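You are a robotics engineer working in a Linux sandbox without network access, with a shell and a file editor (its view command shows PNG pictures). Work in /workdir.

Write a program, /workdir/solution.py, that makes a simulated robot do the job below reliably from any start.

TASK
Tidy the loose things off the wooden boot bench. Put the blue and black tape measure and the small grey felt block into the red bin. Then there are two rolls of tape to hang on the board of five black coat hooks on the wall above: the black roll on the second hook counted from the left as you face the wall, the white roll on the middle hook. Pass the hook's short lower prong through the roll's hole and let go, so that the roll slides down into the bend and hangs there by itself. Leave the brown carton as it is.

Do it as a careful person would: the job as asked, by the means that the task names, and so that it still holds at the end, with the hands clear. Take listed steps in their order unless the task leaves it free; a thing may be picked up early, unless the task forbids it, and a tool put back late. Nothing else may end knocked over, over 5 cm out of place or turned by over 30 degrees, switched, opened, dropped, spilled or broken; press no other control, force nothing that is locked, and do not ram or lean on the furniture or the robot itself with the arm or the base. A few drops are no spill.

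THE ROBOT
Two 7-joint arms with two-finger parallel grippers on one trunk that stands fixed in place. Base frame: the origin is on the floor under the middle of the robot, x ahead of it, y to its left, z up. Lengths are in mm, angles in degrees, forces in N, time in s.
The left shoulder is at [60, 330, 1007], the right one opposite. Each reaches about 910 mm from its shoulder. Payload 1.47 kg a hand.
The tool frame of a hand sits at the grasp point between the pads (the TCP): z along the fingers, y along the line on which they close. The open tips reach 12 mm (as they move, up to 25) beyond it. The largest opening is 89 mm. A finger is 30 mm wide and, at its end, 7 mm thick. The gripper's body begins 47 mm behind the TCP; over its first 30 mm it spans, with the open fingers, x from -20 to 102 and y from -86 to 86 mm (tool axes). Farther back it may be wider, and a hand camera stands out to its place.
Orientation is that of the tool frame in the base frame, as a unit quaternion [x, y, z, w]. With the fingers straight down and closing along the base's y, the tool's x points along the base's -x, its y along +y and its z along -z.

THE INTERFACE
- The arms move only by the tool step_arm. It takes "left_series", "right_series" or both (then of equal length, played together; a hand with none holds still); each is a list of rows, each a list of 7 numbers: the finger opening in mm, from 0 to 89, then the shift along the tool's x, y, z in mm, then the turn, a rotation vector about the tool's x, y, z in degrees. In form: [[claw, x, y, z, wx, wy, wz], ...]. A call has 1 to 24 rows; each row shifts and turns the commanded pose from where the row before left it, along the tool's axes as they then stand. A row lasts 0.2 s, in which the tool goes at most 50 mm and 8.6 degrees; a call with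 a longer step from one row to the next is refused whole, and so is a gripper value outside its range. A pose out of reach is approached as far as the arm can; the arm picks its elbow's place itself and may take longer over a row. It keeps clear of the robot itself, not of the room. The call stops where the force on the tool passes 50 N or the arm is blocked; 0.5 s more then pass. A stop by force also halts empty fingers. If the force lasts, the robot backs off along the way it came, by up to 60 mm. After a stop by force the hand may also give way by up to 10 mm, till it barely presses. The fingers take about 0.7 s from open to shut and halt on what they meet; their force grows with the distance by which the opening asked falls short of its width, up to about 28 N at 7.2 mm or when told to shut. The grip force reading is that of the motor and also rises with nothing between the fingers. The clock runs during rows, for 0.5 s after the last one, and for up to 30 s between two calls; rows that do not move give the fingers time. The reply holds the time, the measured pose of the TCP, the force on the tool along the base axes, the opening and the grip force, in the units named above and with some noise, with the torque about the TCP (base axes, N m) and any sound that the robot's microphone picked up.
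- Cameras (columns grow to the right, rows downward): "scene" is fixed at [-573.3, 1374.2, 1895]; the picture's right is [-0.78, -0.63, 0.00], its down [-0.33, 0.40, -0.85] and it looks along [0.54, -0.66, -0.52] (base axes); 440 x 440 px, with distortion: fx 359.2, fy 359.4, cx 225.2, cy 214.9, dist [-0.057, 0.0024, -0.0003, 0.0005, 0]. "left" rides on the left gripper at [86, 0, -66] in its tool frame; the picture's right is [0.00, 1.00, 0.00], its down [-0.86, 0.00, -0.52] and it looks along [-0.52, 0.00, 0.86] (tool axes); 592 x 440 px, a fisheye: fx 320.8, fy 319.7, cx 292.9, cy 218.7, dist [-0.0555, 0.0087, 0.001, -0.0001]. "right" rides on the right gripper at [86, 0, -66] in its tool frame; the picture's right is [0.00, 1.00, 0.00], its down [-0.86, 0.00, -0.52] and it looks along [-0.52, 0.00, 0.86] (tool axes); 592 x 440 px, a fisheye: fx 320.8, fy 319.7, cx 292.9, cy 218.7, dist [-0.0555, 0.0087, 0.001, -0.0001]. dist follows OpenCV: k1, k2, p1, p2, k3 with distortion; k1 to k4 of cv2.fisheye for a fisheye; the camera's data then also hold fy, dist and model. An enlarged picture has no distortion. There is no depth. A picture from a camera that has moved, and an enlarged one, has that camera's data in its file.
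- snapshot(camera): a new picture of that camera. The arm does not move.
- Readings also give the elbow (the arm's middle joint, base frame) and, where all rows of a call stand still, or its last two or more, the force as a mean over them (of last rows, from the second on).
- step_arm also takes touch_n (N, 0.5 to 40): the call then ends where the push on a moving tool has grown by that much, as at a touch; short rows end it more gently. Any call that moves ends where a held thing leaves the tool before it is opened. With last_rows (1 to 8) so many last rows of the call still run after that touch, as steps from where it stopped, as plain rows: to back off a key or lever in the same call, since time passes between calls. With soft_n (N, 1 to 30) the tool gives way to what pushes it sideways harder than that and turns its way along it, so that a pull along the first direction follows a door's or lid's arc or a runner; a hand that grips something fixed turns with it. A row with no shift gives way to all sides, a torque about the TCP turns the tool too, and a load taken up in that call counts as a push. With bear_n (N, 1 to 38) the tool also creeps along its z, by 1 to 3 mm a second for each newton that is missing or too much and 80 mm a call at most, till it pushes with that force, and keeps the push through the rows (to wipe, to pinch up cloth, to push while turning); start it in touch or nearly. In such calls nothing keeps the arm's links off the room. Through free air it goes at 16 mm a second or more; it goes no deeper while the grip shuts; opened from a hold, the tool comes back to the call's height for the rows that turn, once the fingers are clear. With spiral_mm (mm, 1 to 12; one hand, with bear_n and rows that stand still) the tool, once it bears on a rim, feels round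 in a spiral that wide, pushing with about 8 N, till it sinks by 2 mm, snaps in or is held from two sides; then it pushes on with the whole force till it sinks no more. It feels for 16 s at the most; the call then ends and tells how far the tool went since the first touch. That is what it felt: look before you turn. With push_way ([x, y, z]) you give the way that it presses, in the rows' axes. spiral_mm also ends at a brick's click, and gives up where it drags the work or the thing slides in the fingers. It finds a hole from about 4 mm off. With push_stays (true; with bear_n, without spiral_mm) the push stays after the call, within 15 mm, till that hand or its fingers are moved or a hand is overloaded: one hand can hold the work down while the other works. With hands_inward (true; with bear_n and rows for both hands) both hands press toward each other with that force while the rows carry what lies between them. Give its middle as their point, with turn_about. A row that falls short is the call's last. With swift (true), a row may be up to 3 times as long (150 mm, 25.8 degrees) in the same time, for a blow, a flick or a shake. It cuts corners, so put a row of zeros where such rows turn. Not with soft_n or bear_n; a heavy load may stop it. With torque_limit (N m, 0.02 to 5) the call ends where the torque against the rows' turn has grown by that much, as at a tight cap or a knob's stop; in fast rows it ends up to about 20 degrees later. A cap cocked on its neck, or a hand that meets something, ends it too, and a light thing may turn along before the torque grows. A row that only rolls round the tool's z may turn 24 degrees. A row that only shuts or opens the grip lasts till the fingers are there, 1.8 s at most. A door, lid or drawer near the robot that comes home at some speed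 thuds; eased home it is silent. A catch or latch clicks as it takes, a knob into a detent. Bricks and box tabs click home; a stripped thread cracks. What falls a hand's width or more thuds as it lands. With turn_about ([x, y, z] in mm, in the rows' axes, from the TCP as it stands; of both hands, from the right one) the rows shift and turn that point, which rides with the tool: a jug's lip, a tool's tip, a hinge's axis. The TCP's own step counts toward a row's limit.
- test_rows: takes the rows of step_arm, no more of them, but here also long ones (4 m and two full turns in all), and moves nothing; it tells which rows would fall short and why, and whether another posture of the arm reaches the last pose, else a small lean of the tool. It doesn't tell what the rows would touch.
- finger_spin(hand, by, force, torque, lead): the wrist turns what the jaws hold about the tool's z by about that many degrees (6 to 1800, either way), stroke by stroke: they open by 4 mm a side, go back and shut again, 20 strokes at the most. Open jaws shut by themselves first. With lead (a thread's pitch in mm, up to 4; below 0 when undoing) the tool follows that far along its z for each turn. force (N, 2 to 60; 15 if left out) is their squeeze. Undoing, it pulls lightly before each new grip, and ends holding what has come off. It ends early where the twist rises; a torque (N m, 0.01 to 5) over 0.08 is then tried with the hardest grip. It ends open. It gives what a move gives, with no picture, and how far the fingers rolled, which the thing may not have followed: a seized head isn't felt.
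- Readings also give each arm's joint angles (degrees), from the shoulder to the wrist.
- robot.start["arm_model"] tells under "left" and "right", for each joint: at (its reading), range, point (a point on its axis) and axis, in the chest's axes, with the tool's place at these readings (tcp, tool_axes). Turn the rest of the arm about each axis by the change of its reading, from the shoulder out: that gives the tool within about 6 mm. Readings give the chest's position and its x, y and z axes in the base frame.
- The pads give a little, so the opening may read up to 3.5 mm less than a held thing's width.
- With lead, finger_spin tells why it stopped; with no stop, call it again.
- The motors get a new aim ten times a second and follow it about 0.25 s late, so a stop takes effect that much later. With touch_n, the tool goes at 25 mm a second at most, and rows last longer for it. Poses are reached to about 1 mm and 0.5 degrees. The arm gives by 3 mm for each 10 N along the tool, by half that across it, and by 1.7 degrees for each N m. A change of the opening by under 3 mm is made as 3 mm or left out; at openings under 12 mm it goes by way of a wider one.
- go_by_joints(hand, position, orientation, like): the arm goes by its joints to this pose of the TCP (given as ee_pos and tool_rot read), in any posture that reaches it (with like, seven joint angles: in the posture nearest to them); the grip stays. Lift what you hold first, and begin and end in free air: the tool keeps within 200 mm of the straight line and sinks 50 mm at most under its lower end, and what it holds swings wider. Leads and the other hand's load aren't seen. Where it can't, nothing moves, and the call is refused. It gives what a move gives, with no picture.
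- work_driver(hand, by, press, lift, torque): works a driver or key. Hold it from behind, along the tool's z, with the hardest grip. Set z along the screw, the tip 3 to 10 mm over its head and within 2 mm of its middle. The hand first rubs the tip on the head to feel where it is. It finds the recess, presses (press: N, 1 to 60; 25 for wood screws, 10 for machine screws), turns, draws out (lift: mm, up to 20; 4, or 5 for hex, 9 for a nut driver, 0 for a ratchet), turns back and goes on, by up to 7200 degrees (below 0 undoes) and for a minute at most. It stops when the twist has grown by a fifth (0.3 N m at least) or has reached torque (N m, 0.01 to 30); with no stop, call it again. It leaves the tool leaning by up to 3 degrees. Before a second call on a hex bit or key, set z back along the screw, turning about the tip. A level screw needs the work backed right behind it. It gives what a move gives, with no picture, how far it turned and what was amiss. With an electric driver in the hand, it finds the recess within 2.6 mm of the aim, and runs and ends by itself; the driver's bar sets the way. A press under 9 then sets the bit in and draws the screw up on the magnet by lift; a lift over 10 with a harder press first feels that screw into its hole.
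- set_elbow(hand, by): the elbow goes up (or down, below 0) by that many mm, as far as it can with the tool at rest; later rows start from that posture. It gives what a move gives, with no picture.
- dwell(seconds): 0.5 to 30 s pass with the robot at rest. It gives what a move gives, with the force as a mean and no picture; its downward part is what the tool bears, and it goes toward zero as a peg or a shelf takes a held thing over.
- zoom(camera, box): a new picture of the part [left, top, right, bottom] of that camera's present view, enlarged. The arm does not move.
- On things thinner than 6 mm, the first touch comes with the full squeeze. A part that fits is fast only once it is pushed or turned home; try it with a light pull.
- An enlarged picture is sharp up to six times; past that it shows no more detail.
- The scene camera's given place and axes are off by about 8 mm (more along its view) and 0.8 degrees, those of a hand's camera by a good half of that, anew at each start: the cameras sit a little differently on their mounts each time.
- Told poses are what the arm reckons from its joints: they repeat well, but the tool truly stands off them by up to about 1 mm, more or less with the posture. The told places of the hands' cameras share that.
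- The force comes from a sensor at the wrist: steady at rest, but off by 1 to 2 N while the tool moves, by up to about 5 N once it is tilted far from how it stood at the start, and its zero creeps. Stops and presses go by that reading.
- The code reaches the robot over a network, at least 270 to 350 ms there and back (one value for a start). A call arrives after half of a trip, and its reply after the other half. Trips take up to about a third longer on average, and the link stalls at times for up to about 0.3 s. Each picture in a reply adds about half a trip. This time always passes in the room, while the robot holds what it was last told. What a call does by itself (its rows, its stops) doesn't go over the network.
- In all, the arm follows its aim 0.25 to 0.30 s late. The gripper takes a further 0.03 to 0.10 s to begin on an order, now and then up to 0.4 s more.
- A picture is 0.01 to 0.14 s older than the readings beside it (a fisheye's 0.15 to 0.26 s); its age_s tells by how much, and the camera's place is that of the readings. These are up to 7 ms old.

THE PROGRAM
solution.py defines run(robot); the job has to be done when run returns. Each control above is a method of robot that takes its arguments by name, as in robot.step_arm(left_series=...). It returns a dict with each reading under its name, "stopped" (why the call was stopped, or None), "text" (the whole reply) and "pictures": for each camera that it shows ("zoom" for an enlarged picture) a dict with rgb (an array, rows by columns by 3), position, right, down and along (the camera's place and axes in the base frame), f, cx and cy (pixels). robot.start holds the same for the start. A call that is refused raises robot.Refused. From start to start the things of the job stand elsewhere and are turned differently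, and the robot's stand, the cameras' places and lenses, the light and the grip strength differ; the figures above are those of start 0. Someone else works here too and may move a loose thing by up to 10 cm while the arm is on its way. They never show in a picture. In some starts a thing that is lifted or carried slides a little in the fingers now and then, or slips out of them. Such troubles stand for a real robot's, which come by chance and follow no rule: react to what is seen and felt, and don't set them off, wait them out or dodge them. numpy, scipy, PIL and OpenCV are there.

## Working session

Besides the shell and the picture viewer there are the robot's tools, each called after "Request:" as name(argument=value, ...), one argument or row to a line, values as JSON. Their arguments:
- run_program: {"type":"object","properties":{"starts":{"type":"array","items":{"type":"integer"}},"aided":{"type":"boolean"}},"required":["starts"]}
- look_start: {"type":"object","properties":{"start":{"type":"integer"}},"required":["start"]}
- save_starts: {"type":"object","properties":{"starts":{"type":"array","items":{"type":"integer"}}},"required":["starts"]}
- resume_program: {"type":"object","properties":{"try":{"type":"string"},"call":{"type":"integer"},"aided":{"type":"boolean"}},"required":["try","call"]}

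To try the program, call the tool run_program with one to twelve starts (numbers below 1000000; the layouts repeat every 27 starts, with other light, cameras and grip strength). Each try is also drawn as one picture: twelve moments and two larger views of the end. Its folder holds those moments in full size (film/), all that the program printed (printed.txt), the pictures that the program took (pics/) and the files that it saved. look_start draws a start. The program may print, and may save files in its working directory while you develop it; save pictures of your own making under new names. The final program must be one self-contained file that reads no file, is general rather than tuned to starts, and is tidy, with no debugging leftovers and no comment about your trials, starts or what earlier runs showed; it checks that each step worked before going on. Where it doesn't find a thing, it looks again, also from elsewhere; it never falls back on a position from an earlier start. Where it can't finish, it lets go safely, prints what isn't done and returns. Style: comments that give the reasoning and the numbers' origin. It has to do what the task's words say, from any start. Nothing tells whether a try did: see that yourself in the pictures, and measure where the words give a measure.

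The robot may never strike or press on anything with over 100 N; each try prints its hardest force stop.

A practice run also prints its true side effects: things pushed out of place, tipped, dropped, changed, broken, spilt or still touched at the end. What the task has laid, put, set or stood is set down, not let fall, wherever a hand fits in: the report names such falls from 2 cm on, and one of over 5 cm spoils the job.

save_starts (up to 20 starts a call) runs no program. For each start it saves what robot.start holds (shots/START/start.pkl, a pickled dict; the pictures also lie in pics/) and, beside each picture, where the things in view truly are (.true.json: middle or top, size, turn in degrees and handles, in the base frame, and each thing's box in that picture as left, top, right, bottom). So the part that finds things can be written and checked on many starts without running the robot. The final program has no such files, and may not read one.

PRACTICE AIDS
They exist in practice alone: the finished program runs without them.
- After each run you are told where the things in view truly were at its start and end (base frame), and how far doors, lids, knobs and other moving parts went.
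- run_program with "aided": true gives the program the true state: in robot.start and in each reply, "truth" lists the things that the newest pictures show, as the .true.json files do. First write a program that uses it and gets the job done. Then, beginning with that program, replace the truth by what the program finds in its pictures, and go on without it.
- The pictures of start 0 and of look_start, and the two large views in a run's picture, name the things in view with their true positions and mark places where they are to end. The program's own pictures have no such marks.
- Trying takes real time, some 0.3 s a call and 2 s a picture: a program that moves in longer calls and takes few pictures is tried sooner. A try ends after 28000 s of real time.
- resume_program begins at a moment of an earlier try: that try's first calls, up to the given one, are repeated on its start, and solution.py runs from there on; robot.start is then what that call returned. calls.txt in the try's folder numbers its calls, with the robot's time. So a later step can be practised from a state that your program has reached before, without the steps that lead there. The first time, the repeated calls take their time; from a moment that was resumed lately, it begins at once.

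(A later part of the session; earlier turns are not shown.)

View /workdir/runs/028_start96/film.png

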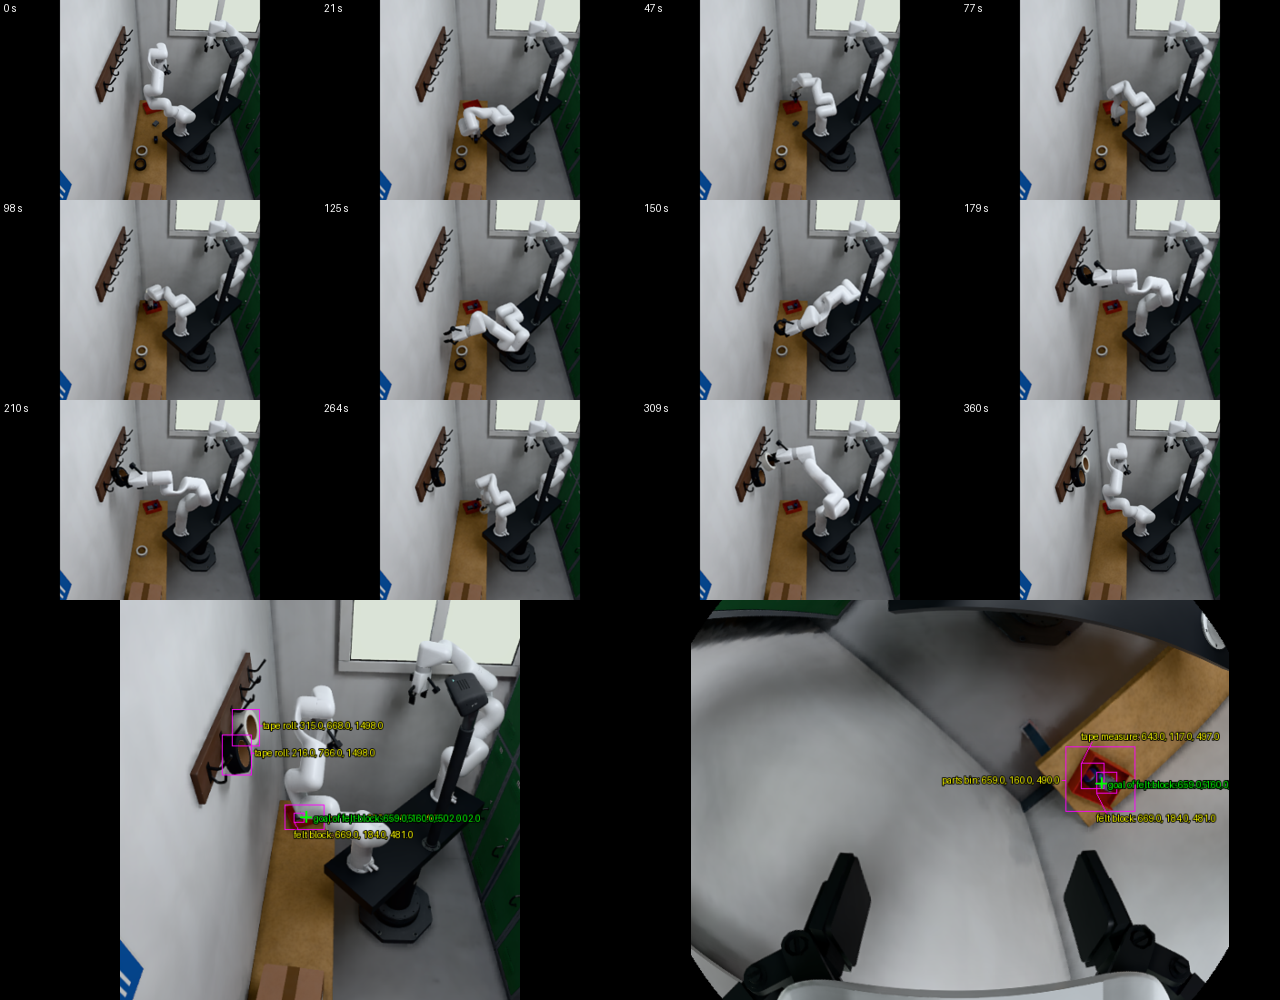

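```bash
cd /workdir && cat build.sh && ./build.sh final && wc -l solution.py && tail -60 solution.py && grep -n -i -E "open\(|pickle|truth|start [0-9]|trial|debug|imwrite" solution.py
```

```text
#!/bin/bash
cd /workdir; cat parts/*.py > final.py
if [ "$1" = final ]; then cp final.py solution.py; else cat final.py dev.py $1 > solution.py; fi
python -c "import ast;ast.parse(open('solution.py').read())" && wc -l final.py
1645 final.py
1645 solution.py
        if self.room.rack is None:
            self.find_hooks()
        hook = hook_pose(self.room.rack, number)
        # A roll that left the fingers at the hook may hang there already.
        if roll.last_place is None or norm(roll.last_place - origin(hook)) > 100:
            self.bring(roll, number)
        if not self.hangs(roll, number):
            roll.last_place = origin(hook) * (1, 1, 0)
            raise Setback(f"the {roll.name} does not hang on its hook")
        roll.pose = hanging_pose(hook_pose(self.room.rack, number))
        self.hung.append(roll)

    # ------------------------------------------------------------------ setbacks

    def back_off(self, arm):
        """Get a hand clear: up from the bench, or back from the hooks the way it came in."""
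        wall = self.room.wall
        x, _, z = carry(inverse(wall), origin(arm.pose))
        if z < HOVER:
            arm.follow([shift(z=HOVER + 25 - z) @ arm.pose], 20)
        elif z > 750 and x > -140:
            way = threading_pose(wall, 0)[:3, 2] if arm.load else -arm.pose[:3, 2]
            arm.follow([shift(*way * (140 + x) / abs(way @ wall[:3, 0])) @ arm.pose], 6)

    def recover(self):
        """Get both hands clear and empty: what is still held is set down on the bench."""
        for arm in self.arms if self.room.wall is not None else ():
            self.back_off(arm)
            if arm.load:
                thing, here = arm.load[0], origin(arm.pose)
                self.set_down(arm, lambda: bench_spots(self.room, self.bin, thing, here, here))

    def attempt(self, step, *things, tries=7):
        """Try a step till it works, each time with clear and empty hands. Returns whether it did."""
        self.tried = []
        for _ in range(tries):
            try:
                self.recover()
                step(*things)
                return True
            except (Setback, self.robot.Refused) as setback:
                print(f"Setback: {setback}.")
                for thing in things:  # it may have been placed wrongly, so it is sought afresh
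                    thing.pose = None
        return False


def run(robot):
    job = Job(robot)
    if not job.attempt(job.first_look, tries=1):
        print("Not done: nothing was touched.")
        return
    loose = [job.measure, job.block]
    for _ in range(2):  # one of them may be in the way of the other, so what is left gets a second turn
        loose = [thing for thing in loose if not job.attempt(job.stow, thing)]
    missing = [f"the {thing.name} into the bin" for thing in loose]
    missing += [f"the {roll.name} onto its hook" for roll in (job.black, job.white) if not job.attempt(job.hang, roll)]
    if not job.attempt(job.park_both):
        missing.append("the hands empty and back at rest")
    print("Not done: " + "; ".join(missing) + "." if missing else "Done.")
```

```bash
cd /workdir && sed -n 1,420p solution.py
```

```text
"""Tidy the boot bench: tape measure and felt block into the red bin, two rolls of tape onto their hooks.

Everything is found in the pictures of the two hand cameras, by fitting outlines of the known shapes.
Grasps and ways are chosen by testing a model of the hand against what has been found.
Lengths are in mm, angles in degrees, forces in N. A pose is a 4 x 4 matrix in the base frame.
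"""
import itertools
from dataclasses import dataclass, field

import cv2
import numpy as np
from scipy.ndimage import gaussian_filter1d, map_coordinates
from scipy.spatial.distance import cdist
from scipy.spatial.transform import Rotation


class Setback(Exception):
    """A step did not work. The message says what was seen or felt."""


class NoWay(Setback):
    """No arm, grasp or path was found for a step."""


# ---------------------------------------------------------------------------------------------- geometry
# Most of these helpers also take stacks of their arguments.

X, Y, Z = np.eye(3)
DOWN = np.diag([1.0, -1.0, -1.0, 1.0])  # a tool with the fingers straight down and the camera toward +x


def dot(a, b):
    return (a * b).sum(-1)


def norm(v):
    return np.linalg.norm(v, axis=-1)


def unit(v):
    return v / (norm(v)[..., None] + 1e-12)


def limited(v, length):
    return v * length / np.maximum(norm(v), length)[..., None]


def ramp(value, zero, one):
    """A soft threshold: 0 at `zero`, 1 at `one`."""
    return np.clip((value - zero) / (one - zero), 0, 1)


def turn(axis, degrees):
    """The 3 x 3 rotation about a unit axis."""
    k = np.cross(np.eye(3), axis)
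    angle = np.radians(np.asarray(degrees, float))[..., None, None]
    return np.eye(3) + np.sin(angle) * k + (1 - np.cos(angle)) * (k @ k)


def frame(axes, origin):
    pose = np.zeros(np.broadcast_shapes(np.shape(axes)[:-2], np.shape(origin)[:-1]) + (4, 4))
    pose[..., :3, :3], pose[..., :3, 3], pose[..., 3, 3] = axes, origin, 1
    return pose


def shift(x=0.0, y=0.0, z=0.0):
    return frame(np.eye(3), np.stack(np.broadcast_arrays(x, y, z), -1))


def spin(axis, degrees):
    return frame(turn(axis, degrees), np.zeros(3))


def twist(step):
    """The pose for three shifts and a rotation vector."""
    step = np.asarray(step, float)
    return frame(Rotation.from_rotvec(step[..., 3:], degrees=True).as_matrix(), step[..., :3])


def step_between(start, goal):
    """The shifts and the rotation vector, in the axes of `start`, that lead to `goal`."""
    change = inverse(start) @ goal
    return np.concatenate([origin(change), Rotation.from_matrix(change[..., :3, :3]).as_rotvec(degrees=True)], -1)


def angle_between(a, b):
    return np.degrees(np.arccos(np.clip((dot(a[..., :3, :3], b[..., :3, :3]).sum(-1) - 1) / 2, -1, 1)))


def inverse(pose):
    return np.linalg.inv(pose)


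def origin(pose):
    return pose[..., :3, 3]


def carry(pose, points):
    """Points of a frame, told in that frame's parent."""
    moved = np.atleast_2d(points) @ np.swapaxes(pose[..., :3, :3], -1, -2) + origin(pose)[..., None, :]
    return moved if np.ndim(points) > 1 else moved[..., 0, :]


def is_near(a, b, mm, degrees):
    return norm(origin(a) - origin(b)) < mm and angle_between(a, b) < degrees


def glide(path, mm, degrees):
    """Poses at most so far apart that lead straight from each pose of a path to the next. The first is left out."""
    poses = []
    for start, goal in itertools.pairwise(path):
        step = step_between(start, goal)
        count = np.ceil(np.maximum(norm(step[..., :3]) / mm, norm(step[..., 3:]) / degrees) - 0.01)[..., None]
        poses += [start @ twist(step * k / np.maximum(count, k)) for k in range(1, int(count.max()) + 1)]
    return np.array(poses or path[-1:])


def grid(*axes):
    """All combinations of the given values, one flat array for each axis."""
    return [values.ravel() for values in np.meshgrid(*axes, indexing="ij")]


def from_box(over):
    """Signed distance from a box, given by how much a point lies outside it along each axis."""
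    return norm(np.maximum(over, 0)) + np.minimum(over.max(-1), 0)


def box(xs, ys, zs):
    return np.array(list(itertools.product(xs, ys, zs)), float)


def circle(radius, z, count=48):
    angle = np.linspace(0, 2 * np.pi, count, endpoint=False)
    return np.c_[radius * np.cos(angle), radius * np.sin(angle), np.full(count, z)]


def wire(corners, spacing):
    """Points along the twelve edges of a six-sided solid whose corners are ordered as in `box`."""
    edges = [(corners[i], corners[i | bit]) for i in range(8) for bit in (1, 2, 4) if not i & bit]
    return np.unique(np.vstack([np.linspace(a, b, 2 + int(norm(b - a) / spacing)) for a, b in edges]), axis=0)


# ---------------------------------------------------------------------------------------------- the hand
# Sizes in the tool frame. They agree with the robot's description; the rest is measured on the gripper.

WIDE_OPEN = 89.0


def tip_reach(opening):
    """How far the tips stand beyond the TCP: the fingers swing on 50 mm links, furthest out at 20 mm open."""
    return np.sqrt(50 ** 2 - (opening / 2 - 10) ** 2) - 25


def finger_parts(opening):
    """Point sets of the tip, the finger and the two links on either side."""
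    pad, tip = opening / 2, tip_reach(opening)
    elbow_y, elbow_z = 54 + 0.36 * opening, -35 - 0.35 * opening
    sections = [((pad, tip - 45), (pad + 15, tip - 45), (elbow_y - 25, elbow_z - 5), (elbow_y, elbow_z)),
                ((elbow_y - 25, elbow_z - 5), (elbow_y, elbow_z), (45, elbow_z - 25), (54, elbow_z - 25))]
    parts = [wire(box((-16, 16), (pad, pad + 7), (tip - 10, tip)), 7),
             wire(box((-16, 16), (pad, pad + 15), (tip - 45, tip - 10)), 9),
             *(wire(np.array([(x, y, z) for x in (-15, 15) for y, z in section]), 12) for section in sections)]
    return [part * (1, side, 1) for part in parts for side in (-1, 1)]


PALM = wire(box((-25, 25), (-52, 52), (-47, -75)), 14)
HAND_BACK = np.vstack([wire(box((-38, 38), (-52, 52), (-110, -150)), 25),
                       wire(box((-58, -38), (-20, 20), (-83, -120)), 25),    # the small box opposite the camera
                       wire(box((78, 112), (-14, 14), (-61, -98)), 14),      # the camera
                       np.linspace((78, 0, -98), (38, 0, -127), 4),          # its stalk
                       circle(45, -180, 12), circle(55, -230, 12), circle(55, -290, 12)])  # the wrist
# For ways through free air a few balls are enough: their middles and radii.
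HAND_BALLS = np.array([(0, 0, -130, 58), (0, 0, -80, 55), (0, 50, -58, 36), (0, -50, -58, 36), (0, 38, -5, 28),
                       (0, -38, -5, 28), (95, 0, -80, 28), (-45, 0, -100, 30)], float)


def hand_points(*openings):
    return np.vstack([PALM, HAND_BACK, *(part for opening in openings for part in finger_parts(opening))])


# ---------------------------------------------------------------------------------------------- the things
# Only sizes are given here, as measured on the furniture and the things. Every place is found in pictures.

BENCH_TOP, BENCH_DEPTH, BENCH_GAP = 460.0, 360.0, 5.0  # the gap lies between the bench and the wall
BIN_FLOOR = 4.0
ROLL_OUT, ROLL_IN, ROLL_WIDTH = 56.0, 38.0, 40.0
ROLL_CORE = 39.2  # the brown core reaches this radius
CLOSE = 450.0     # a view from this near places a thing well enough to grasp it


@dataclass
class Shape:
    """One way in which a thing can rest. The origin is the middle of its underside."""
    size: tuple
    hull: np.ndarray     # points around the part that has the thing's colour
    corner: float = 0.0  # radius of the footprint's corners
    wall: float = 0.0    # thickness of the walls, where a hand may go in between them
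    period: int = 180    # it looks the same when turned by so much

    def corners(self):
        return box((-0.5, 0.5), (-0.5, 0.5), (0, 1)) * self.size

    def points(self):
        return self.hull if self.corner else wire(self.corners(), 12)


@dataclass(eq=False)
class Thing:
    name: str
    colour: str
    shapes: list
    shape: Shape = None
    pose: np.ndarray = None
    seen_from: float = np.inf      # how far off the camera was that gave the pose
    last_place: np.ndarray = None  # where a search for it begins

    def is_seen(self, shape, pose, sureness, eye):
        """Take in a find, and tell whether it holds.

        A view that is poorer than the last can only confirm the place, to within 3 % of its distance. But if it
        is half as good, it is also believed when it shows that someone has moved the thing (by 100 mm at most).
        """
        distance = norm(origin(pose) - eye) / sureness ** 2  # a poor view counts as a distant one
        if self.pose is not None and distance > (good := max(self.seen_from, CLOSE)):
            moved = norm(origin(pose) - origin(self.pose))
            if moved < 0.03 * distance:
                return True
            if moved > 160 or distance > 2 * good:
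                return False
        self.put(shape, pose, distance)
        return True

    def put(self, shape, pose, seen_from):
        self.shape, self.pose, self.seen_from, self.last_place = shape, pose, seen_from, origin(pose)

    def distance(self, points):
        """Signed distance of points from the thing, taken as a prism that goes on downward."""
        shape, local = self.shape, carry(inverse(self.pose), points)
        aside = from_box(np.abs(local[..., :2]) - np.array(shape.size[:2]) / 2 + shape.corner) - shape.corner
        if shape.wall:
            aside = np.abs(aside + shape.wall / 2) - shape.wall / 2
        return from_box(np.stack([aside, local[..., 2] - shape.size[2]], -1))

    def covers(self, point):
        return (np.abs(carry(inverse(self.pose), point)[..., :2]) < np.array(self.shape.size[:2]) / 2).all(-1)


def tape_measure_shapes():
    """A round case with a flat foot and a blue disc on either side: upright, or on its side after a fall."""
    case = np.vstack([circle(33.5, -14, 24), circle(33.5, 14, 24), box((-35, 35), (-33.5,), (-14, 14)),
                      circle(30, -16, 24), circle(30, 16, 24)])
    return [Shape((72, 32, 67), carry(shift(z=33.5) @ spin(X, 90), case)),
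            Shape((72, 67, 32), case + 16 * Z, period=360)]


def block_shapes():
    """A chamfered box: upright, or on a side or an end after a fall."""
    hull = np.vstack([box((-35, 35), (-21, 21), (-13.5, 13.5)), box((-31, 31), (-25, 25), (-13.5, 13.5)),
                      box((-31, 31), (-21, 21), (-17.5, 17.5))])
    return [Shape((70, 50, 35), hull + 17.5 * Z), Shape((70, 35, 50), hull[:, [0, 2, 1]] + 25 * Z),
            Shape((50, 35, 70), hull[:, [1, 2, 0]] + 35 * Z)]


ROLL = Shape((2 * ROLL_OUT, 2 * ROLL_OUT, ROLL_WIDTH), np.vstack([circle(ROLL_OUT, 0), circle(ROLL_OUT, ROLL_WIDTH)]),
             corner=ROLL_OUT, period=1)
BIN = Shape((150, 200, 60), box((-75, 75), (-100, 100), (0, 60)), wall=4.0, period=360)
CARTON = Shape((290, 230, 200), box((-145, 145), (-115, 115), (200,)))  # its sides look like the bench

# The rack's frame has the axes of the wall (x toward it, y to the left) and its origin at the tip of the middle
# hook's lower prong. The prongs are round rods; their centre lines are given as (x, z).
HOOK_PITCH, ROD = 140.0, 3.5
PRONGS = ([(38.7, -13.9), (22.2, -22.2), (14.5, -22.4), (3.9, -17.5), (-0.5, 2.4)],
          [(37.5, 27.2), (22.1, 23.5), (12.2, 23.8), (4.2, 29.0), (-23.9, 63.3)])
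PLATE = np.array([(40.0, -10.6, -17.3), (41.0, 10.6, 38.0)])   # its lowest and highest corner
BOARD = np.array([(41.0, -345.0, -33.0), (61.0, 345.0, 62.0)])


def hook_pose(rack, number):
    """The frame of a hook, counted from 1 at the left."""
    return rack @ shift(y=(3 - number) * HOOK_PITCH)


STRIPS = np.arange(-1500, 1500, 10.0)  # places along the wall


@dataclass
class Room:
    """What is known so far. The wall's frame lies in the wall at the height of the bench's top."""
    things: list
    wall: np.ndarray = None
    rack: np.ndarray = None
    benched: np.ndarray = field(default_factory=lambda: STRIPS > np.inf)  # the strips in which the bench was seen

    def bench_ends(self):
        return STRIPS[self.benched][[0, -1]]

    def distance(self, points, ignore=None, bench=None):
        """How far points are from the walls, the bench and the things.

        Work on the bench has to come close to it: with `bench`, it counts only where a point is lower than that.
        """
        x, y, z = np.moveaxis(carry(inverse(self.wall), points), -1, 0)
        # The lockers stand 1255 mm from the wall, and a window sill begins 195 mm past the bench's right end.
        # The hooks and what hangs on them stand out by up to 100 mm, from 950 mm over the bench on.
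        distances = [-x, x + 1255, y - self.bench_ends()[0] + 195, from_box(np.stack([-100 - x, 950 - z], -1)),
                     z if bench is None else np.where(z < bench, -1, np.inf)]
        distances += [thing.distance(points) for thing in self.things if thing is not ignore and thing.pose is not None]
        return np.min(distances, 0)

    def clearance(self, points, ignore=None, bench=None):
        return self.distance(points, ignore, bench).min(-1)


# ---------------------------------------------------------------------------------------------- pictures

def sample(image, pixels, outside=0.0):
    return map_coordinates(image, [pixels[..., 1], pixels[..., 0]], order=1, cval=outside)


class View:
    """A picture of a hand camera, with what is needed to measure in it."""

    def __init__(self, picture, mount, cast):
        self.lens = picture
        self.pose = frame(np.c_[picture["right"], picture["down"], picture["along"]], picture["position"]) @ mount
        self.eye, self.from_base = origin(self.pose), inverse(self.pose)
        rgb = cv2.GaussianBlur(picture["rgb"].astype(np.float32), (0, 0), 0.7)
        self.red, self.green, self.blue = np.moveaxis(rgb / cast.astype(np.float32), -1, 0)
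        rows, columns = np.indices(self.red.shape)
        self.hidden = np.hypot(columns - picture["cx"], rows - picture["cy"]) > picture["f"]  # the dark corners
        # Ratios of colours don't depend on the light. The offset of 10 keeps the grain of black things out.
        self.warmth = np.log((self.red + 10) / (self.blue + 10))    # 0 for grey, about 0.65 for the bench
        self.redness = np.log((self.red + 10) / (self.green + 10))  # about 0.25 for the bench, over 1 for the bin
        self.wood = (ramp(self.warmth, 0.3, 0.5) * ramp(self.redness, 0.6, 0.45)
                     * ramp(self.warmth - 2 * self.redness, -0.1, 0.05) * ramp(self.green, 35, 50))
        # The exposure changes from picture to picture, so brightness is told as a share of the bench's.
        lit = self.green[self.wood > 0.9]
        self.level = self.green / (np.median(lit) if len(lit) > 500 else np.median(self.green) / 1.3)

    def project(self, points):
        """Pixels of points in the base frame, by the fisheye model of OpenCV."""
        lens, local = self.lens, carry(self.from_base, points)
        radius = norm(local[..., :2]) + 1e-9
        angle = np.minimum(np.arctan2(radius, local[..., 2]), 1.5)
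        scale = angle * np.polyval([*lens["dist"][3::-1], 1], angle ** 2) / radius
        return local[..., :2] * scale[..., None] * (lens["f"], lens["fy"]) + (lens["cx"], lens["cy"])

    def region(self, points, grow=0, convex=True):
        """The mask of the pixels that some points enclose, grown by so many pixels."""
        corners = np.round(self.project(points) * 16).astype(np.int32)
        mask = cv2.fillPoly(np.zeros(self.red.shape, np.uint8), [cv2.convexHull(corners) if convex else corners], 1,
                            shift=4)
        return cv2.dilate(mask, np.ones((2 * grow + 1,) * 2, np.uint8)) > 0

    def pixels_per_mm(self, point):
        return self.lens["f"] / norm(point - self.eye)

    def paint(self, colour):
        """How surely each pixel has a colour, from 0 to 1."""
        level, plain = self.level, ramp(self.warmth, 0.45, 0.2)
        if colour == "red":
            return ramp(self.redness, 0.55, 0.95)
        if colour == "blue":
            return ramp(self.warmth, -0.38, -0.58)  # the felt is bluish, but only down to -0.33
        if colour == "brown":
            return ramp(self.warmth, 0.58, 0.48) * ramp(self.redness, 0.08, 0.16) * ramp(level, 0.7, 0.85)
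        if colour == "white":
            return ramp(self.warmth, 0.55, 0.3) * ramp(level, 0.55, 0.8)  # also in the hand's shadow
        if colour == "grey":
            grey = ramp(self.warmth, 0.52, 0.3) * ramp(level, 0.25, 0.4) * ramp(self.warmth, -0.6, -0.4)
            return cv2.morphologyEx(grey, cv2.MORPH_CLOSE, np.ones((9, 9), np.uint8))  # bridges the block's groove
        # The darker a black surface is, the more it takes on the tint of the bench or the bin. These two, when
        # they lie in as deep a shadow, are redder or yellower still.
        tinted = ramp(level, 0.35, 0.2) * ramp(self.redness + 3 * np.minimum(level, 0.2), 1.2, 1.0)
        yellowness = self.warmth - self.redness
        if colour == "black":
            return np.maximum(plain * ramp(level, 0.7, 0.5), tinted * ramp(yellowness, 0.65, 0.4))
        # What is left is the tape measure: a glossy black case, and blue discs of which one has a 26 mm clip on it.
        case = np.maximum(plain * ramp(level, 0.55, 0.42), tinted * ramp(yellowness, 1.1, 0.8))
        clip = int(26 * self.pixels_per_mm(self.eye * (1, 1, 0) + (BENCH_TOP + 30) * Z)) | 1
        return np.maximum(case, cv2.morphologyEx(self.paint("blue"), cv2.MORPH_CLOSE, np.ones((clip, clip), np.uint8)))


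# An outline is an array of triples of points: one on an edge, one a little further along the edge, and one on
# that side of the edge where the image that is searched is brighter.

def stroke(start, end, inward, count):
    start, end = np.array(start, float), np.array(end, float)
    points = start + (np.arange(count)[:, None] + 0.5) / count * (end - start)
    return np.stack([points, points + 0.1 * unit(end - start), points + inward], 1)


def hoop(radius, z, inward):
    """The outline of a circle. The bright side lies at a radius that is larger by `inward`."""
    points = circle(radius, z, 72)
    return np.stack([points, carry(spin(Z, 0.1), points), circle(radius + inward, z, 72)], 1)


def silhouette(hull, eye):
    """The outline of a convex solid as seen from a point, in order round it."""
    middle = hull.mean(0)
    sight = unit(middle - eye)
    across = unit(np.cross(sight, (0.36, 0.48, 0.8)))  # any direction across the line of sight will do
    flat = (hull - eye) @ np.c_[across, np.cross(sight, across)] / ((hull - eye) @ sight)[:, None]
    order = cv2.convexHull(flat.astype(np.float32), returnPoints=False).ravel()
    order = np.r_[order, order[0]]
    length = np.r_[0, np.cumsum(norm(np.diff(flat[order], axis=0)))]
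    places = np.linspace(0, length[-1], 72, endpoint=False)
    points, further = (np.stack([np.interp(at, length, axis) for axis in hull[order].T], 1)
                       for at in (places, places + 1e-4 * length[-1]))
    return np.stack([points, further, points + 0.05 * (middle - points)], 1)


def find_edges(view, image, outline, reach):
    """For each point of an outline in the base frame, the steepest fall of the image within `reach` pixels.

    Returns where it is, the outward normal, and the size of the fall: 0 where the place is hidden.
    """
    pixels, further, inside = np.moveaxis(view.project(outline), 1, 0)
    normal = unit((further - pixels)[:, ::-1] * (1, -1))
```

Request:
run_program(
  starts=[108,110,113,115,117,119,121,123,125,127,128,132],
)

```text
start 108: the program ran to its end; ended at 345 s after 202 calls; force stops 0; side effects: none; picture: runs/029_start108/film.png
truly, at the start (base frame, mm): tape measure middle [471.0, 275.0, 493.0], turned 41.0 degrees; parts bin middle [607.0, 82.0, 490.0], turned 5.0 degrees; felt block middle [390.0, 451.0, 477.0], turned -19.0 degrees; tape roll middle [134.0, 700.0, 480.0], turned -45.0 degrees; second coat hooks hook top [180.0, 732.0, 1568.0], turned -45.0 degrees; tape roll middle [233.0, 601.0, 480.0], turned -45.0 degrees; third coat hooks hook top [279.0, 633.0, 1568.0], turned -45.0 degrees
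truly, at the end (base frame, mm): tape measure middle [611.0, 33.0, 497.0], turned 65.0 degrees; parts bin middle [607.0, 82.0, 490.0], turned 5.0 degrees; felt block middle [603.0, 119.0, 481.0], turned -41.0 degrees; tape roll middle [180.0, 733.0, 1498.0], turned -45.0 degrees; second coat hooks hook top [180.0, 732.0, 1568.0], turned -45.0 degrees; tape roll middle [280.0, 633.0, 1498.0], turned 44.0 degrees; third coat hooks hook top [279.0, 633.0, 1568.0], turned -45.0 degrees
Done.

start 110: the program ran to its end; ended at 386 s after 218 calls; force stops 0; side effects: none; picture: runs/029_start110/film.png
truly, at the start (base frame, mm): tape measure middle [500.0, -44.0, 493.0], turned -3.0 degrees; parts bin middle [532.0, -429.0, 490.0], turned 72.0 degrees; felt block middle [506.0, -167.0, 477.0], turned -104.0 degrees; tape roll middle [590.0, 350.0, 480.0], turned -90.0 degrees; second coat hooks hook top [645.0, 340.0, 1568.0], turned -90.0 degrees; tape roll middle [590.0, 210.0, 480.0], turned -90.0 degrees; third coat hooks hook top [645.0, 200.0, 1568.0], turned -90.0 degrees
truly, at the end (base frame, mm): tape measure middle [488.0, -416.0, 497.0], turned -3.0 degrees; parts bin middle [532.0, -429.0, 490.0], turned 72.0 degrees; felt block middle [563.0, -456.0, 481.0], turned -79.0 degrees; tape roll middle [646.0, 340.0, 1498.0], turned -90.0 degrees; second coat hooks hook top [645.0, 340.0, 1568.0], turned -90.0 degrees; tape roll middle [644.0, 200.0, 1498.0], turned -90.0 degrees; third coat hooks hook top [645.0, 200.0, 1568.0], turned -90.0 degrees
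Setback: the tape measure slipped out of the fingers.
Setback: the tape measure slipped out of the fingers.
Done.

start 113: the program ran to its end; ended at 342 s after 196 calls; force stops 0; side effects: none; picture: runs/029_start113/film.png
truly, at the start (base frame, mm): tape measure middle [469.0, -155.0, 493.0], turned 111.0 degrees; parts bin middle [472.0, -358.0, 490.0], turned 154.0 degrees; felt block middle [639.0, -221.0, 477.0], turned -153.0 degrees; tape roll middle [590.0, 300.0, 480.0], turned -90.0 degrees; second coat hooks hook top [645.0, 290.0, 1568.0], turned -90.0 degrees; tape roll middle [590.0, 160.0, 480.0], turned -90.0 degrees; third coat hooks hook top [645.0, 150.0, 1568.0], turned -90.0 degrees
truly, at the end (base frame, mm): tape measure middle [450.0, -402.0, 497.0], turned 95.0 degrees; parts bin middle [472.0, -358.0, 490.0], turned 154.0 degrees; felt block middle [488.0, -324.0, 481.0], turned -145.0 degrees; tape roll middle [645.0, 290.0, 1498.0], turned -90.0 degrees; second coat hooks hook top [645.0, 290.0, 1568.0], turned -90.0 degrees; tape roll middle [646.0, 150.0, 1498.0], turned -90.0 degrees; third coat hooks hook top [645.0, 150.0, 1568.0], turned -90.0 degrees
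Done.

start 115: the program ran to its end; ended at 312 s after 195 calls; force stops 0; side effects: none; picture: runs/029_start115/film.png
truly, at the start (base frame, mm): tape measure middle [596.0, -107.0, 493.0], turned -70.0 degrees; parts bin middle [577.0, -345.0, 490.0], turned -86.0 degrees; felt block middle [422.0, -43.0, 477.0], turned -113.0 degrees; tape roll middle [590.0, 400.0, 480.0], turned -90.0 degrees; second coat hooks hook top [645.0, 390.0, 1568.0], turned -90.0 degrees; tape roll middle [590.0, 260.0, 480.0], turned -90.0 degrees; third coat hooks hook top [645.0, 250.0, 1568.0], turned -90.0 degrees
truly, at the end (base frame, mm): tape measure middle [626.0, -342.0, 497.0], turned -86.0 degrees; parts bin middle [577.0, -345.0, 490.0], turned -86.0 degrees; felt block middle [542.0, -350.0, 481.0], turned -145.0 degrees; tape roll middle [645.0, 389.0, 1498.0], turned -90.0 degrees; second coat hooks hook top [645.0, 390.0, 1568.0], turned -90.0 degrees; tape roll middle [645.0, 250.0, 1498.0], turned -90.0 degrees; third coat hooks hook top [645.0, 250.0, 1568.0], turned -90.0 degrees
Done.

start 117: the program ran to its end; ended at 336 s after 193 calls; force stops 0; side effects: none; picture: runs/029_start117/film.png
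truly, at the start (base frame, mm): tape measure middle [479.0, -248.0, 493.0], turned -160.0 degrees; parts bin middle [539.0, -449.0, 490.0], turned -24.0 degrees; felt block middle [603.0, 24.0, 477.0], turned 141.0 degrees; tape roll middle [540.0, 300.0, 480.0], turned -90.0 degrees; second coat hooks hook top [595.0, 290.0, 1568.0], turned -90.0 degrees; tape roll middle [540.0, 160.0, 480.0], turned -90.0 degrees; third coat hooks hook top [595.0, 150.0, 1568.0], turned -90.0 degrees
truly, at the end (base frame, mm): tape measure middle [519.0, -493.0, 497.0], turned -143.0 degrees; parts bin middle [539.0, -449.0, 490.0], turned -24.0 degrees; felt block middle [539.0, -413.0, 481.0], turned 156.0 degrees; tape roll middle [594.0, 290.0, 1498.0], turned -90.0 degrees; second coat hooks hook top [595.0, 290.0, 1568.0], turned -90.0 degrees; tape roll middle [595.0, 150.0, 1498.0], turned -91.0 degrees; third coat hooks hook top [595.0, 150.0, 1568.0], turned -90.0 degrees
Done.

start 119: the program ran to its end; ended at 341 s after 199 calls; force stops 0; side effects: none; picture: runs/029_start119/film.png
truly, at the start (base frame, mm): tape measure middle [539.0, 0.0, 493.0], turned 27.0 degrees; parts bin middle [655.0, -384.0, 490.0], turned 98.0 degrees; felt block middle [628.0, 32.0, 477.0], turned 103.0 degrees; tape roll middle [740.0, 400.0, 480.0], turned -90.0 degrees; second coat hooks hook top [795.0, 390.0, 1568.0], turned -90.0 degrees; tape roll middle [740.0, 260.0, 480.0], turned -90.0 degrees; third coat hooks hook top [795.0, 250.0, 1568.0], turned -90.0 degrees
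truly, at the end (base frame, mm): tape measure middle [611.0, -393.0, 497.0], turned 24.0 degrees; parts bin middle [655.0, -384.0, 490.0], turned 98.0 degrees; felt block middle [704.0, -378.0, 481.0], turned 98.0 degrees; tape roll middle [793.0, 390.0, 1498.0], turned -96.0 degrees; second coat hooks hook top [795.0, 390.0, 1568.0], turned -90.0 degrees; tape roll middle [796.0, 250.0, 1498.0], turned -90.0 degrees; third coat hooks hook top [795.0, 250.0, 1568.0], turned -90.0 degrees
Done.

start 121: the program ran to its end; ended at 365 s after 210 calls; force stops 0; side effects: none; picture: runs/029_start121/film.png
truly, at the start (base frame, mm): tape measure middle [611.0, -118.0, 493.0], turned 175.0 degrees; parts bin middle [629.0, -390.0, 490.0], turned 169.0 degrees; felt block middle [479.0, 142.0, 477.0], turned -96.0 degrees; tape roll middle [640.0, 400.0, 480.0], turned -90.0 degrees; second coat hooks hook top [695.0, 390.0, 1568.0], turned -90.0 degrees; tape roll middle [640.0, 260.0, 480.0], turned -90.0 degrees; third coat hooks hook top [695.0, 250.0, 1568.0], turned -90.0 degrees
truly, at the end (base frame, mm): tape measure middle [621.0, -438.0, 497.0], turned 170.0 degrees; parts bin middle [629.0, -390.0, 490.0], turned 169.0 degrees; felt block middle [631.0, -378.0, 481.0], turned -99.0 degrees; tape roll middle [694.0, 390.0, 1498.0], turned -89.0 degrees; second coat hooks hook top [695.0, 390.0, 1568.0], turned -90.0 degrees; tape roll middle [694.0, 249.0, 1498.0], turned -90.0 degrees; third coat hooks hook top [695.0, 250.0, 1568.0], turned -90.0 degrees
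Done.

start 123: the program ran to its end; ended at 480 s after 254 calls; force stops 0; side effects: none; picture: runs/029_start123/film.png
truly, at the start (base frame, mm): tape measure middle [276.0, 444.0, 493.0], turned 140.0 degrees; parts bin middle [659.0, 160.0, 490.0], turned 158.0 degrees; felt block middle [443.0, 297.0, 477.0], turned 99.0 degrees; tape roll middle [170.0, 735.0, 480.0], turned -45.0 degrees; second coat hooks hook top [216.0, 767.0, 1568.0], turned -45.0 degrees; tape roll middle [269.0, 636.0, 480.0], turned -45.0 degrees; third coat hooks hook top [315.0, 668.0, 1568.0], turned -45.0 degrees
truly, at the end (base frame, mm): tape measure middle [672.0, 191.0, 497.0], turned 128.0 degrees; parts bin middle [659.0, 160.0, 490.0], turned 158.0 degrees; felt block middle [642.0, 117.0, 481.0], turned 68.0 degrees; tape roll middle [215.0, 768.0, 1498.0], turned -45.0 degrees; second coat hooks hook top [216.0, 767.0, 1568.0], turned -45.0 degrees; tape roll middle [313.0, 667.0, 1498.0], turned -44.0 degrees; third coat hooks hook top [315.0, 668.0, 1568.0], turned -45.0 degrees
Setback: the tape measure slipped out of the fingers.
Setback: the white roll could not be made out in the fingers.
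Done.

start 125: the program ran to its end; ended at 405 s after 213 calls; force stops 0; side effects: none; picture: runs/029_start125/film.png
truly, at the start (base frame, mm): tape measure middle [478.0, -136.0, 493.0], turned -178.0 degrees; parts bin middle [430.0, -550.0, 490.0], turned -30.0 degrees; felt block middle [619.0, -106.0, 477.0], turned 177.0 degrees; tape roll middle [590.0, 150.0, 480.0], turned -90.0 degrees; second coat hooks hook top [645.0, 140.0, 1568.0], turned -90.0 degrees; tape roll middle [590.0, 10.0, 480.0], turned -90.0 degrees; third coat hooks hook top [645.0, 0.0, 1568.0], turned -90.0 degrees
truly, at the end (base frame, mm): tape measure middle [406.0, -592.0, 497.0], turned -150.0 degrees; parts bin middle [430.0, -550.0, 490.0], turned -30.0 degrees; felt block middle [462.0, -526.0, 481.0], turned -179.0 degrees; tape roll middle [645.0, 140.0, 1498.0], turned -90.0 degrees; second coat hooks hook top [645.0, 140.0, 1568.0], turned -90.0 degrees; tape roll middle [645.0, 0.0, 1498.0], turned -90.0 degrees; third coat hooks hook top [645.0, 0.0, 1568.0], turned -90.0 degrees
Done.

start 127: the program ran to its end; ended at 318 s after 190 calls; force stops 0; side effects: none; picture: runs/029_start127/film.png
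truly, at the start (base frame, mm): tape measure middle [392.0, 24.0, 493.0], turned 52.0 degrees; parts bin middle [521.0, -463.0, 490.0], turned -131.0 degrees; felt block middle [547.0, -13.0, 477.0], turned 95.0 degrees; tape roll middle [590.0, 350.0, 480.0], turned -90.0 degrees; second coat hooks hook top [645.0, 340.0, 1568.0], turned -90.0 degrees; tape roll middle [590.0, 210.0, 480.0], turned -90.0 degrees; third coat hooks hook top [645.0, 200.0, 1568.0], turned -90.0 degrees
truly, at the end (base frame, mm): tape measure middle [557.0, -495.0, 497.0], turned 49.0 degrees; parts bin middle [521.0, -463.0, 490.0], turned -131.0 degrees; felt block middle [492.0, -440.0, 481.0], turned 109.0 degrees; tape roll middle [645.0, 340.0, 1498.0], turned -90.0 degrees; second coat hooks hook top [645.0, 340.0, 1568.0], turned -90.0 degrees; tape roll middle [645.0, 200.0, 1498.0], turned -90.0 degrees; third coat hooks hook top [645.0, 200.0, 1568.0], turned -90.0 degrees
Done.

start 128: the program ran to its end; ended at 376 s after 206 calls; force stops 0; side effects: none; picture: runs/029_start128/film.png
truly, at the start (base frame, mm): tape measure middle [558.0, -144.0, 493.0], turned 149.0 degrees; parts bin middle [454.0, -382.0, 490.0], turned 43.0 degrees; felt block middle [385.0, -101.0, 477.0], turned 109.0 degrees; tape roll middle [590.0, 300.0, 480.0], turned -90.0 degrees; second coat hooks hook top [645.0, 290.0, 1568.0], turned -90.0 degrees; tape roll middle [590.0, 160.0, 480.0], turned -90.0 degrees; third coat hooks hook top [645.0, 150.0, 1568.0], turned -90.0 degrees
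truly, at the end (base frame, mm): tape measure middle [496.0, -420.0, 497.0], turned 148.0 degrees; parts bin middle [454.0, -382.0, 490.0], turned 43.0 degrees; felt block middle [420.0, -352.0, 481.0], turned 133.0 degrees; tape roll middle [646.0, 290.0, 1498.0], turned -90.0 degrees; second coat hooks hook top [645.0, 290.0, 1568.0], turned -90.0 degrees; tape roll middle [646.0, 150.0, 1498.0], turned -90.0 degrees; third coat hooks hook top [645.0, 150.0, 1568.0], turned -90.0 degrees
Setback: the fingers shut to 0 mm on the felt block.
Done.

start 132: the program ran to its end; ended at 474 s after 236 calls; force stops 0; side effects: none; picture: runs/029_start132/film.png
truly, at the start (base frame, mm): tape measure middle [548.0, -94.0, 493.0], turned 17.0 degrees; parts bin middle [451.0, -369.0, 490.0], turned -3.0 degrees; felt block middle [534.0, 271.0, 477.0], turned -113.0 degrees; tape roll middle [640.0, 400.0, 480.0], turned -90.0 degrees; second coat hooks hook top [695.0, 390.0, 1568.0], turned -90.0 degrees; tape roll middle [640.0, 260.0, 480.0], turned -90.0 degrees; third coat hooks hook top [695.0, 250.0, 1568.0], turned -90.0 degrees
truly, at the end (base frame, mm): tape measure middle [449.0, -417.0, 497.0], turned -3.0 degrees; parts bin middle [451.0, -369.0, 490.0], turned -3.0 degrees; felt block middle [453.0, -348.0, 481.0], turned -93.0 degrees; tape roll middle [695.0, 389.0, 1498.0], turned -90.0 degrees; second coat hooks hook top [695.0, 390.0, 1568.0], turned -90.0 degrees; tape roll middle [694.0, 250.0, 1498.0], turned -90.0 degrees; third coat hooks hook top [695.0, 250.0, 1568.0], turned -90.0 degrees
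Setback: the fingers shut to 0 mm on the felt block.
Done.
```

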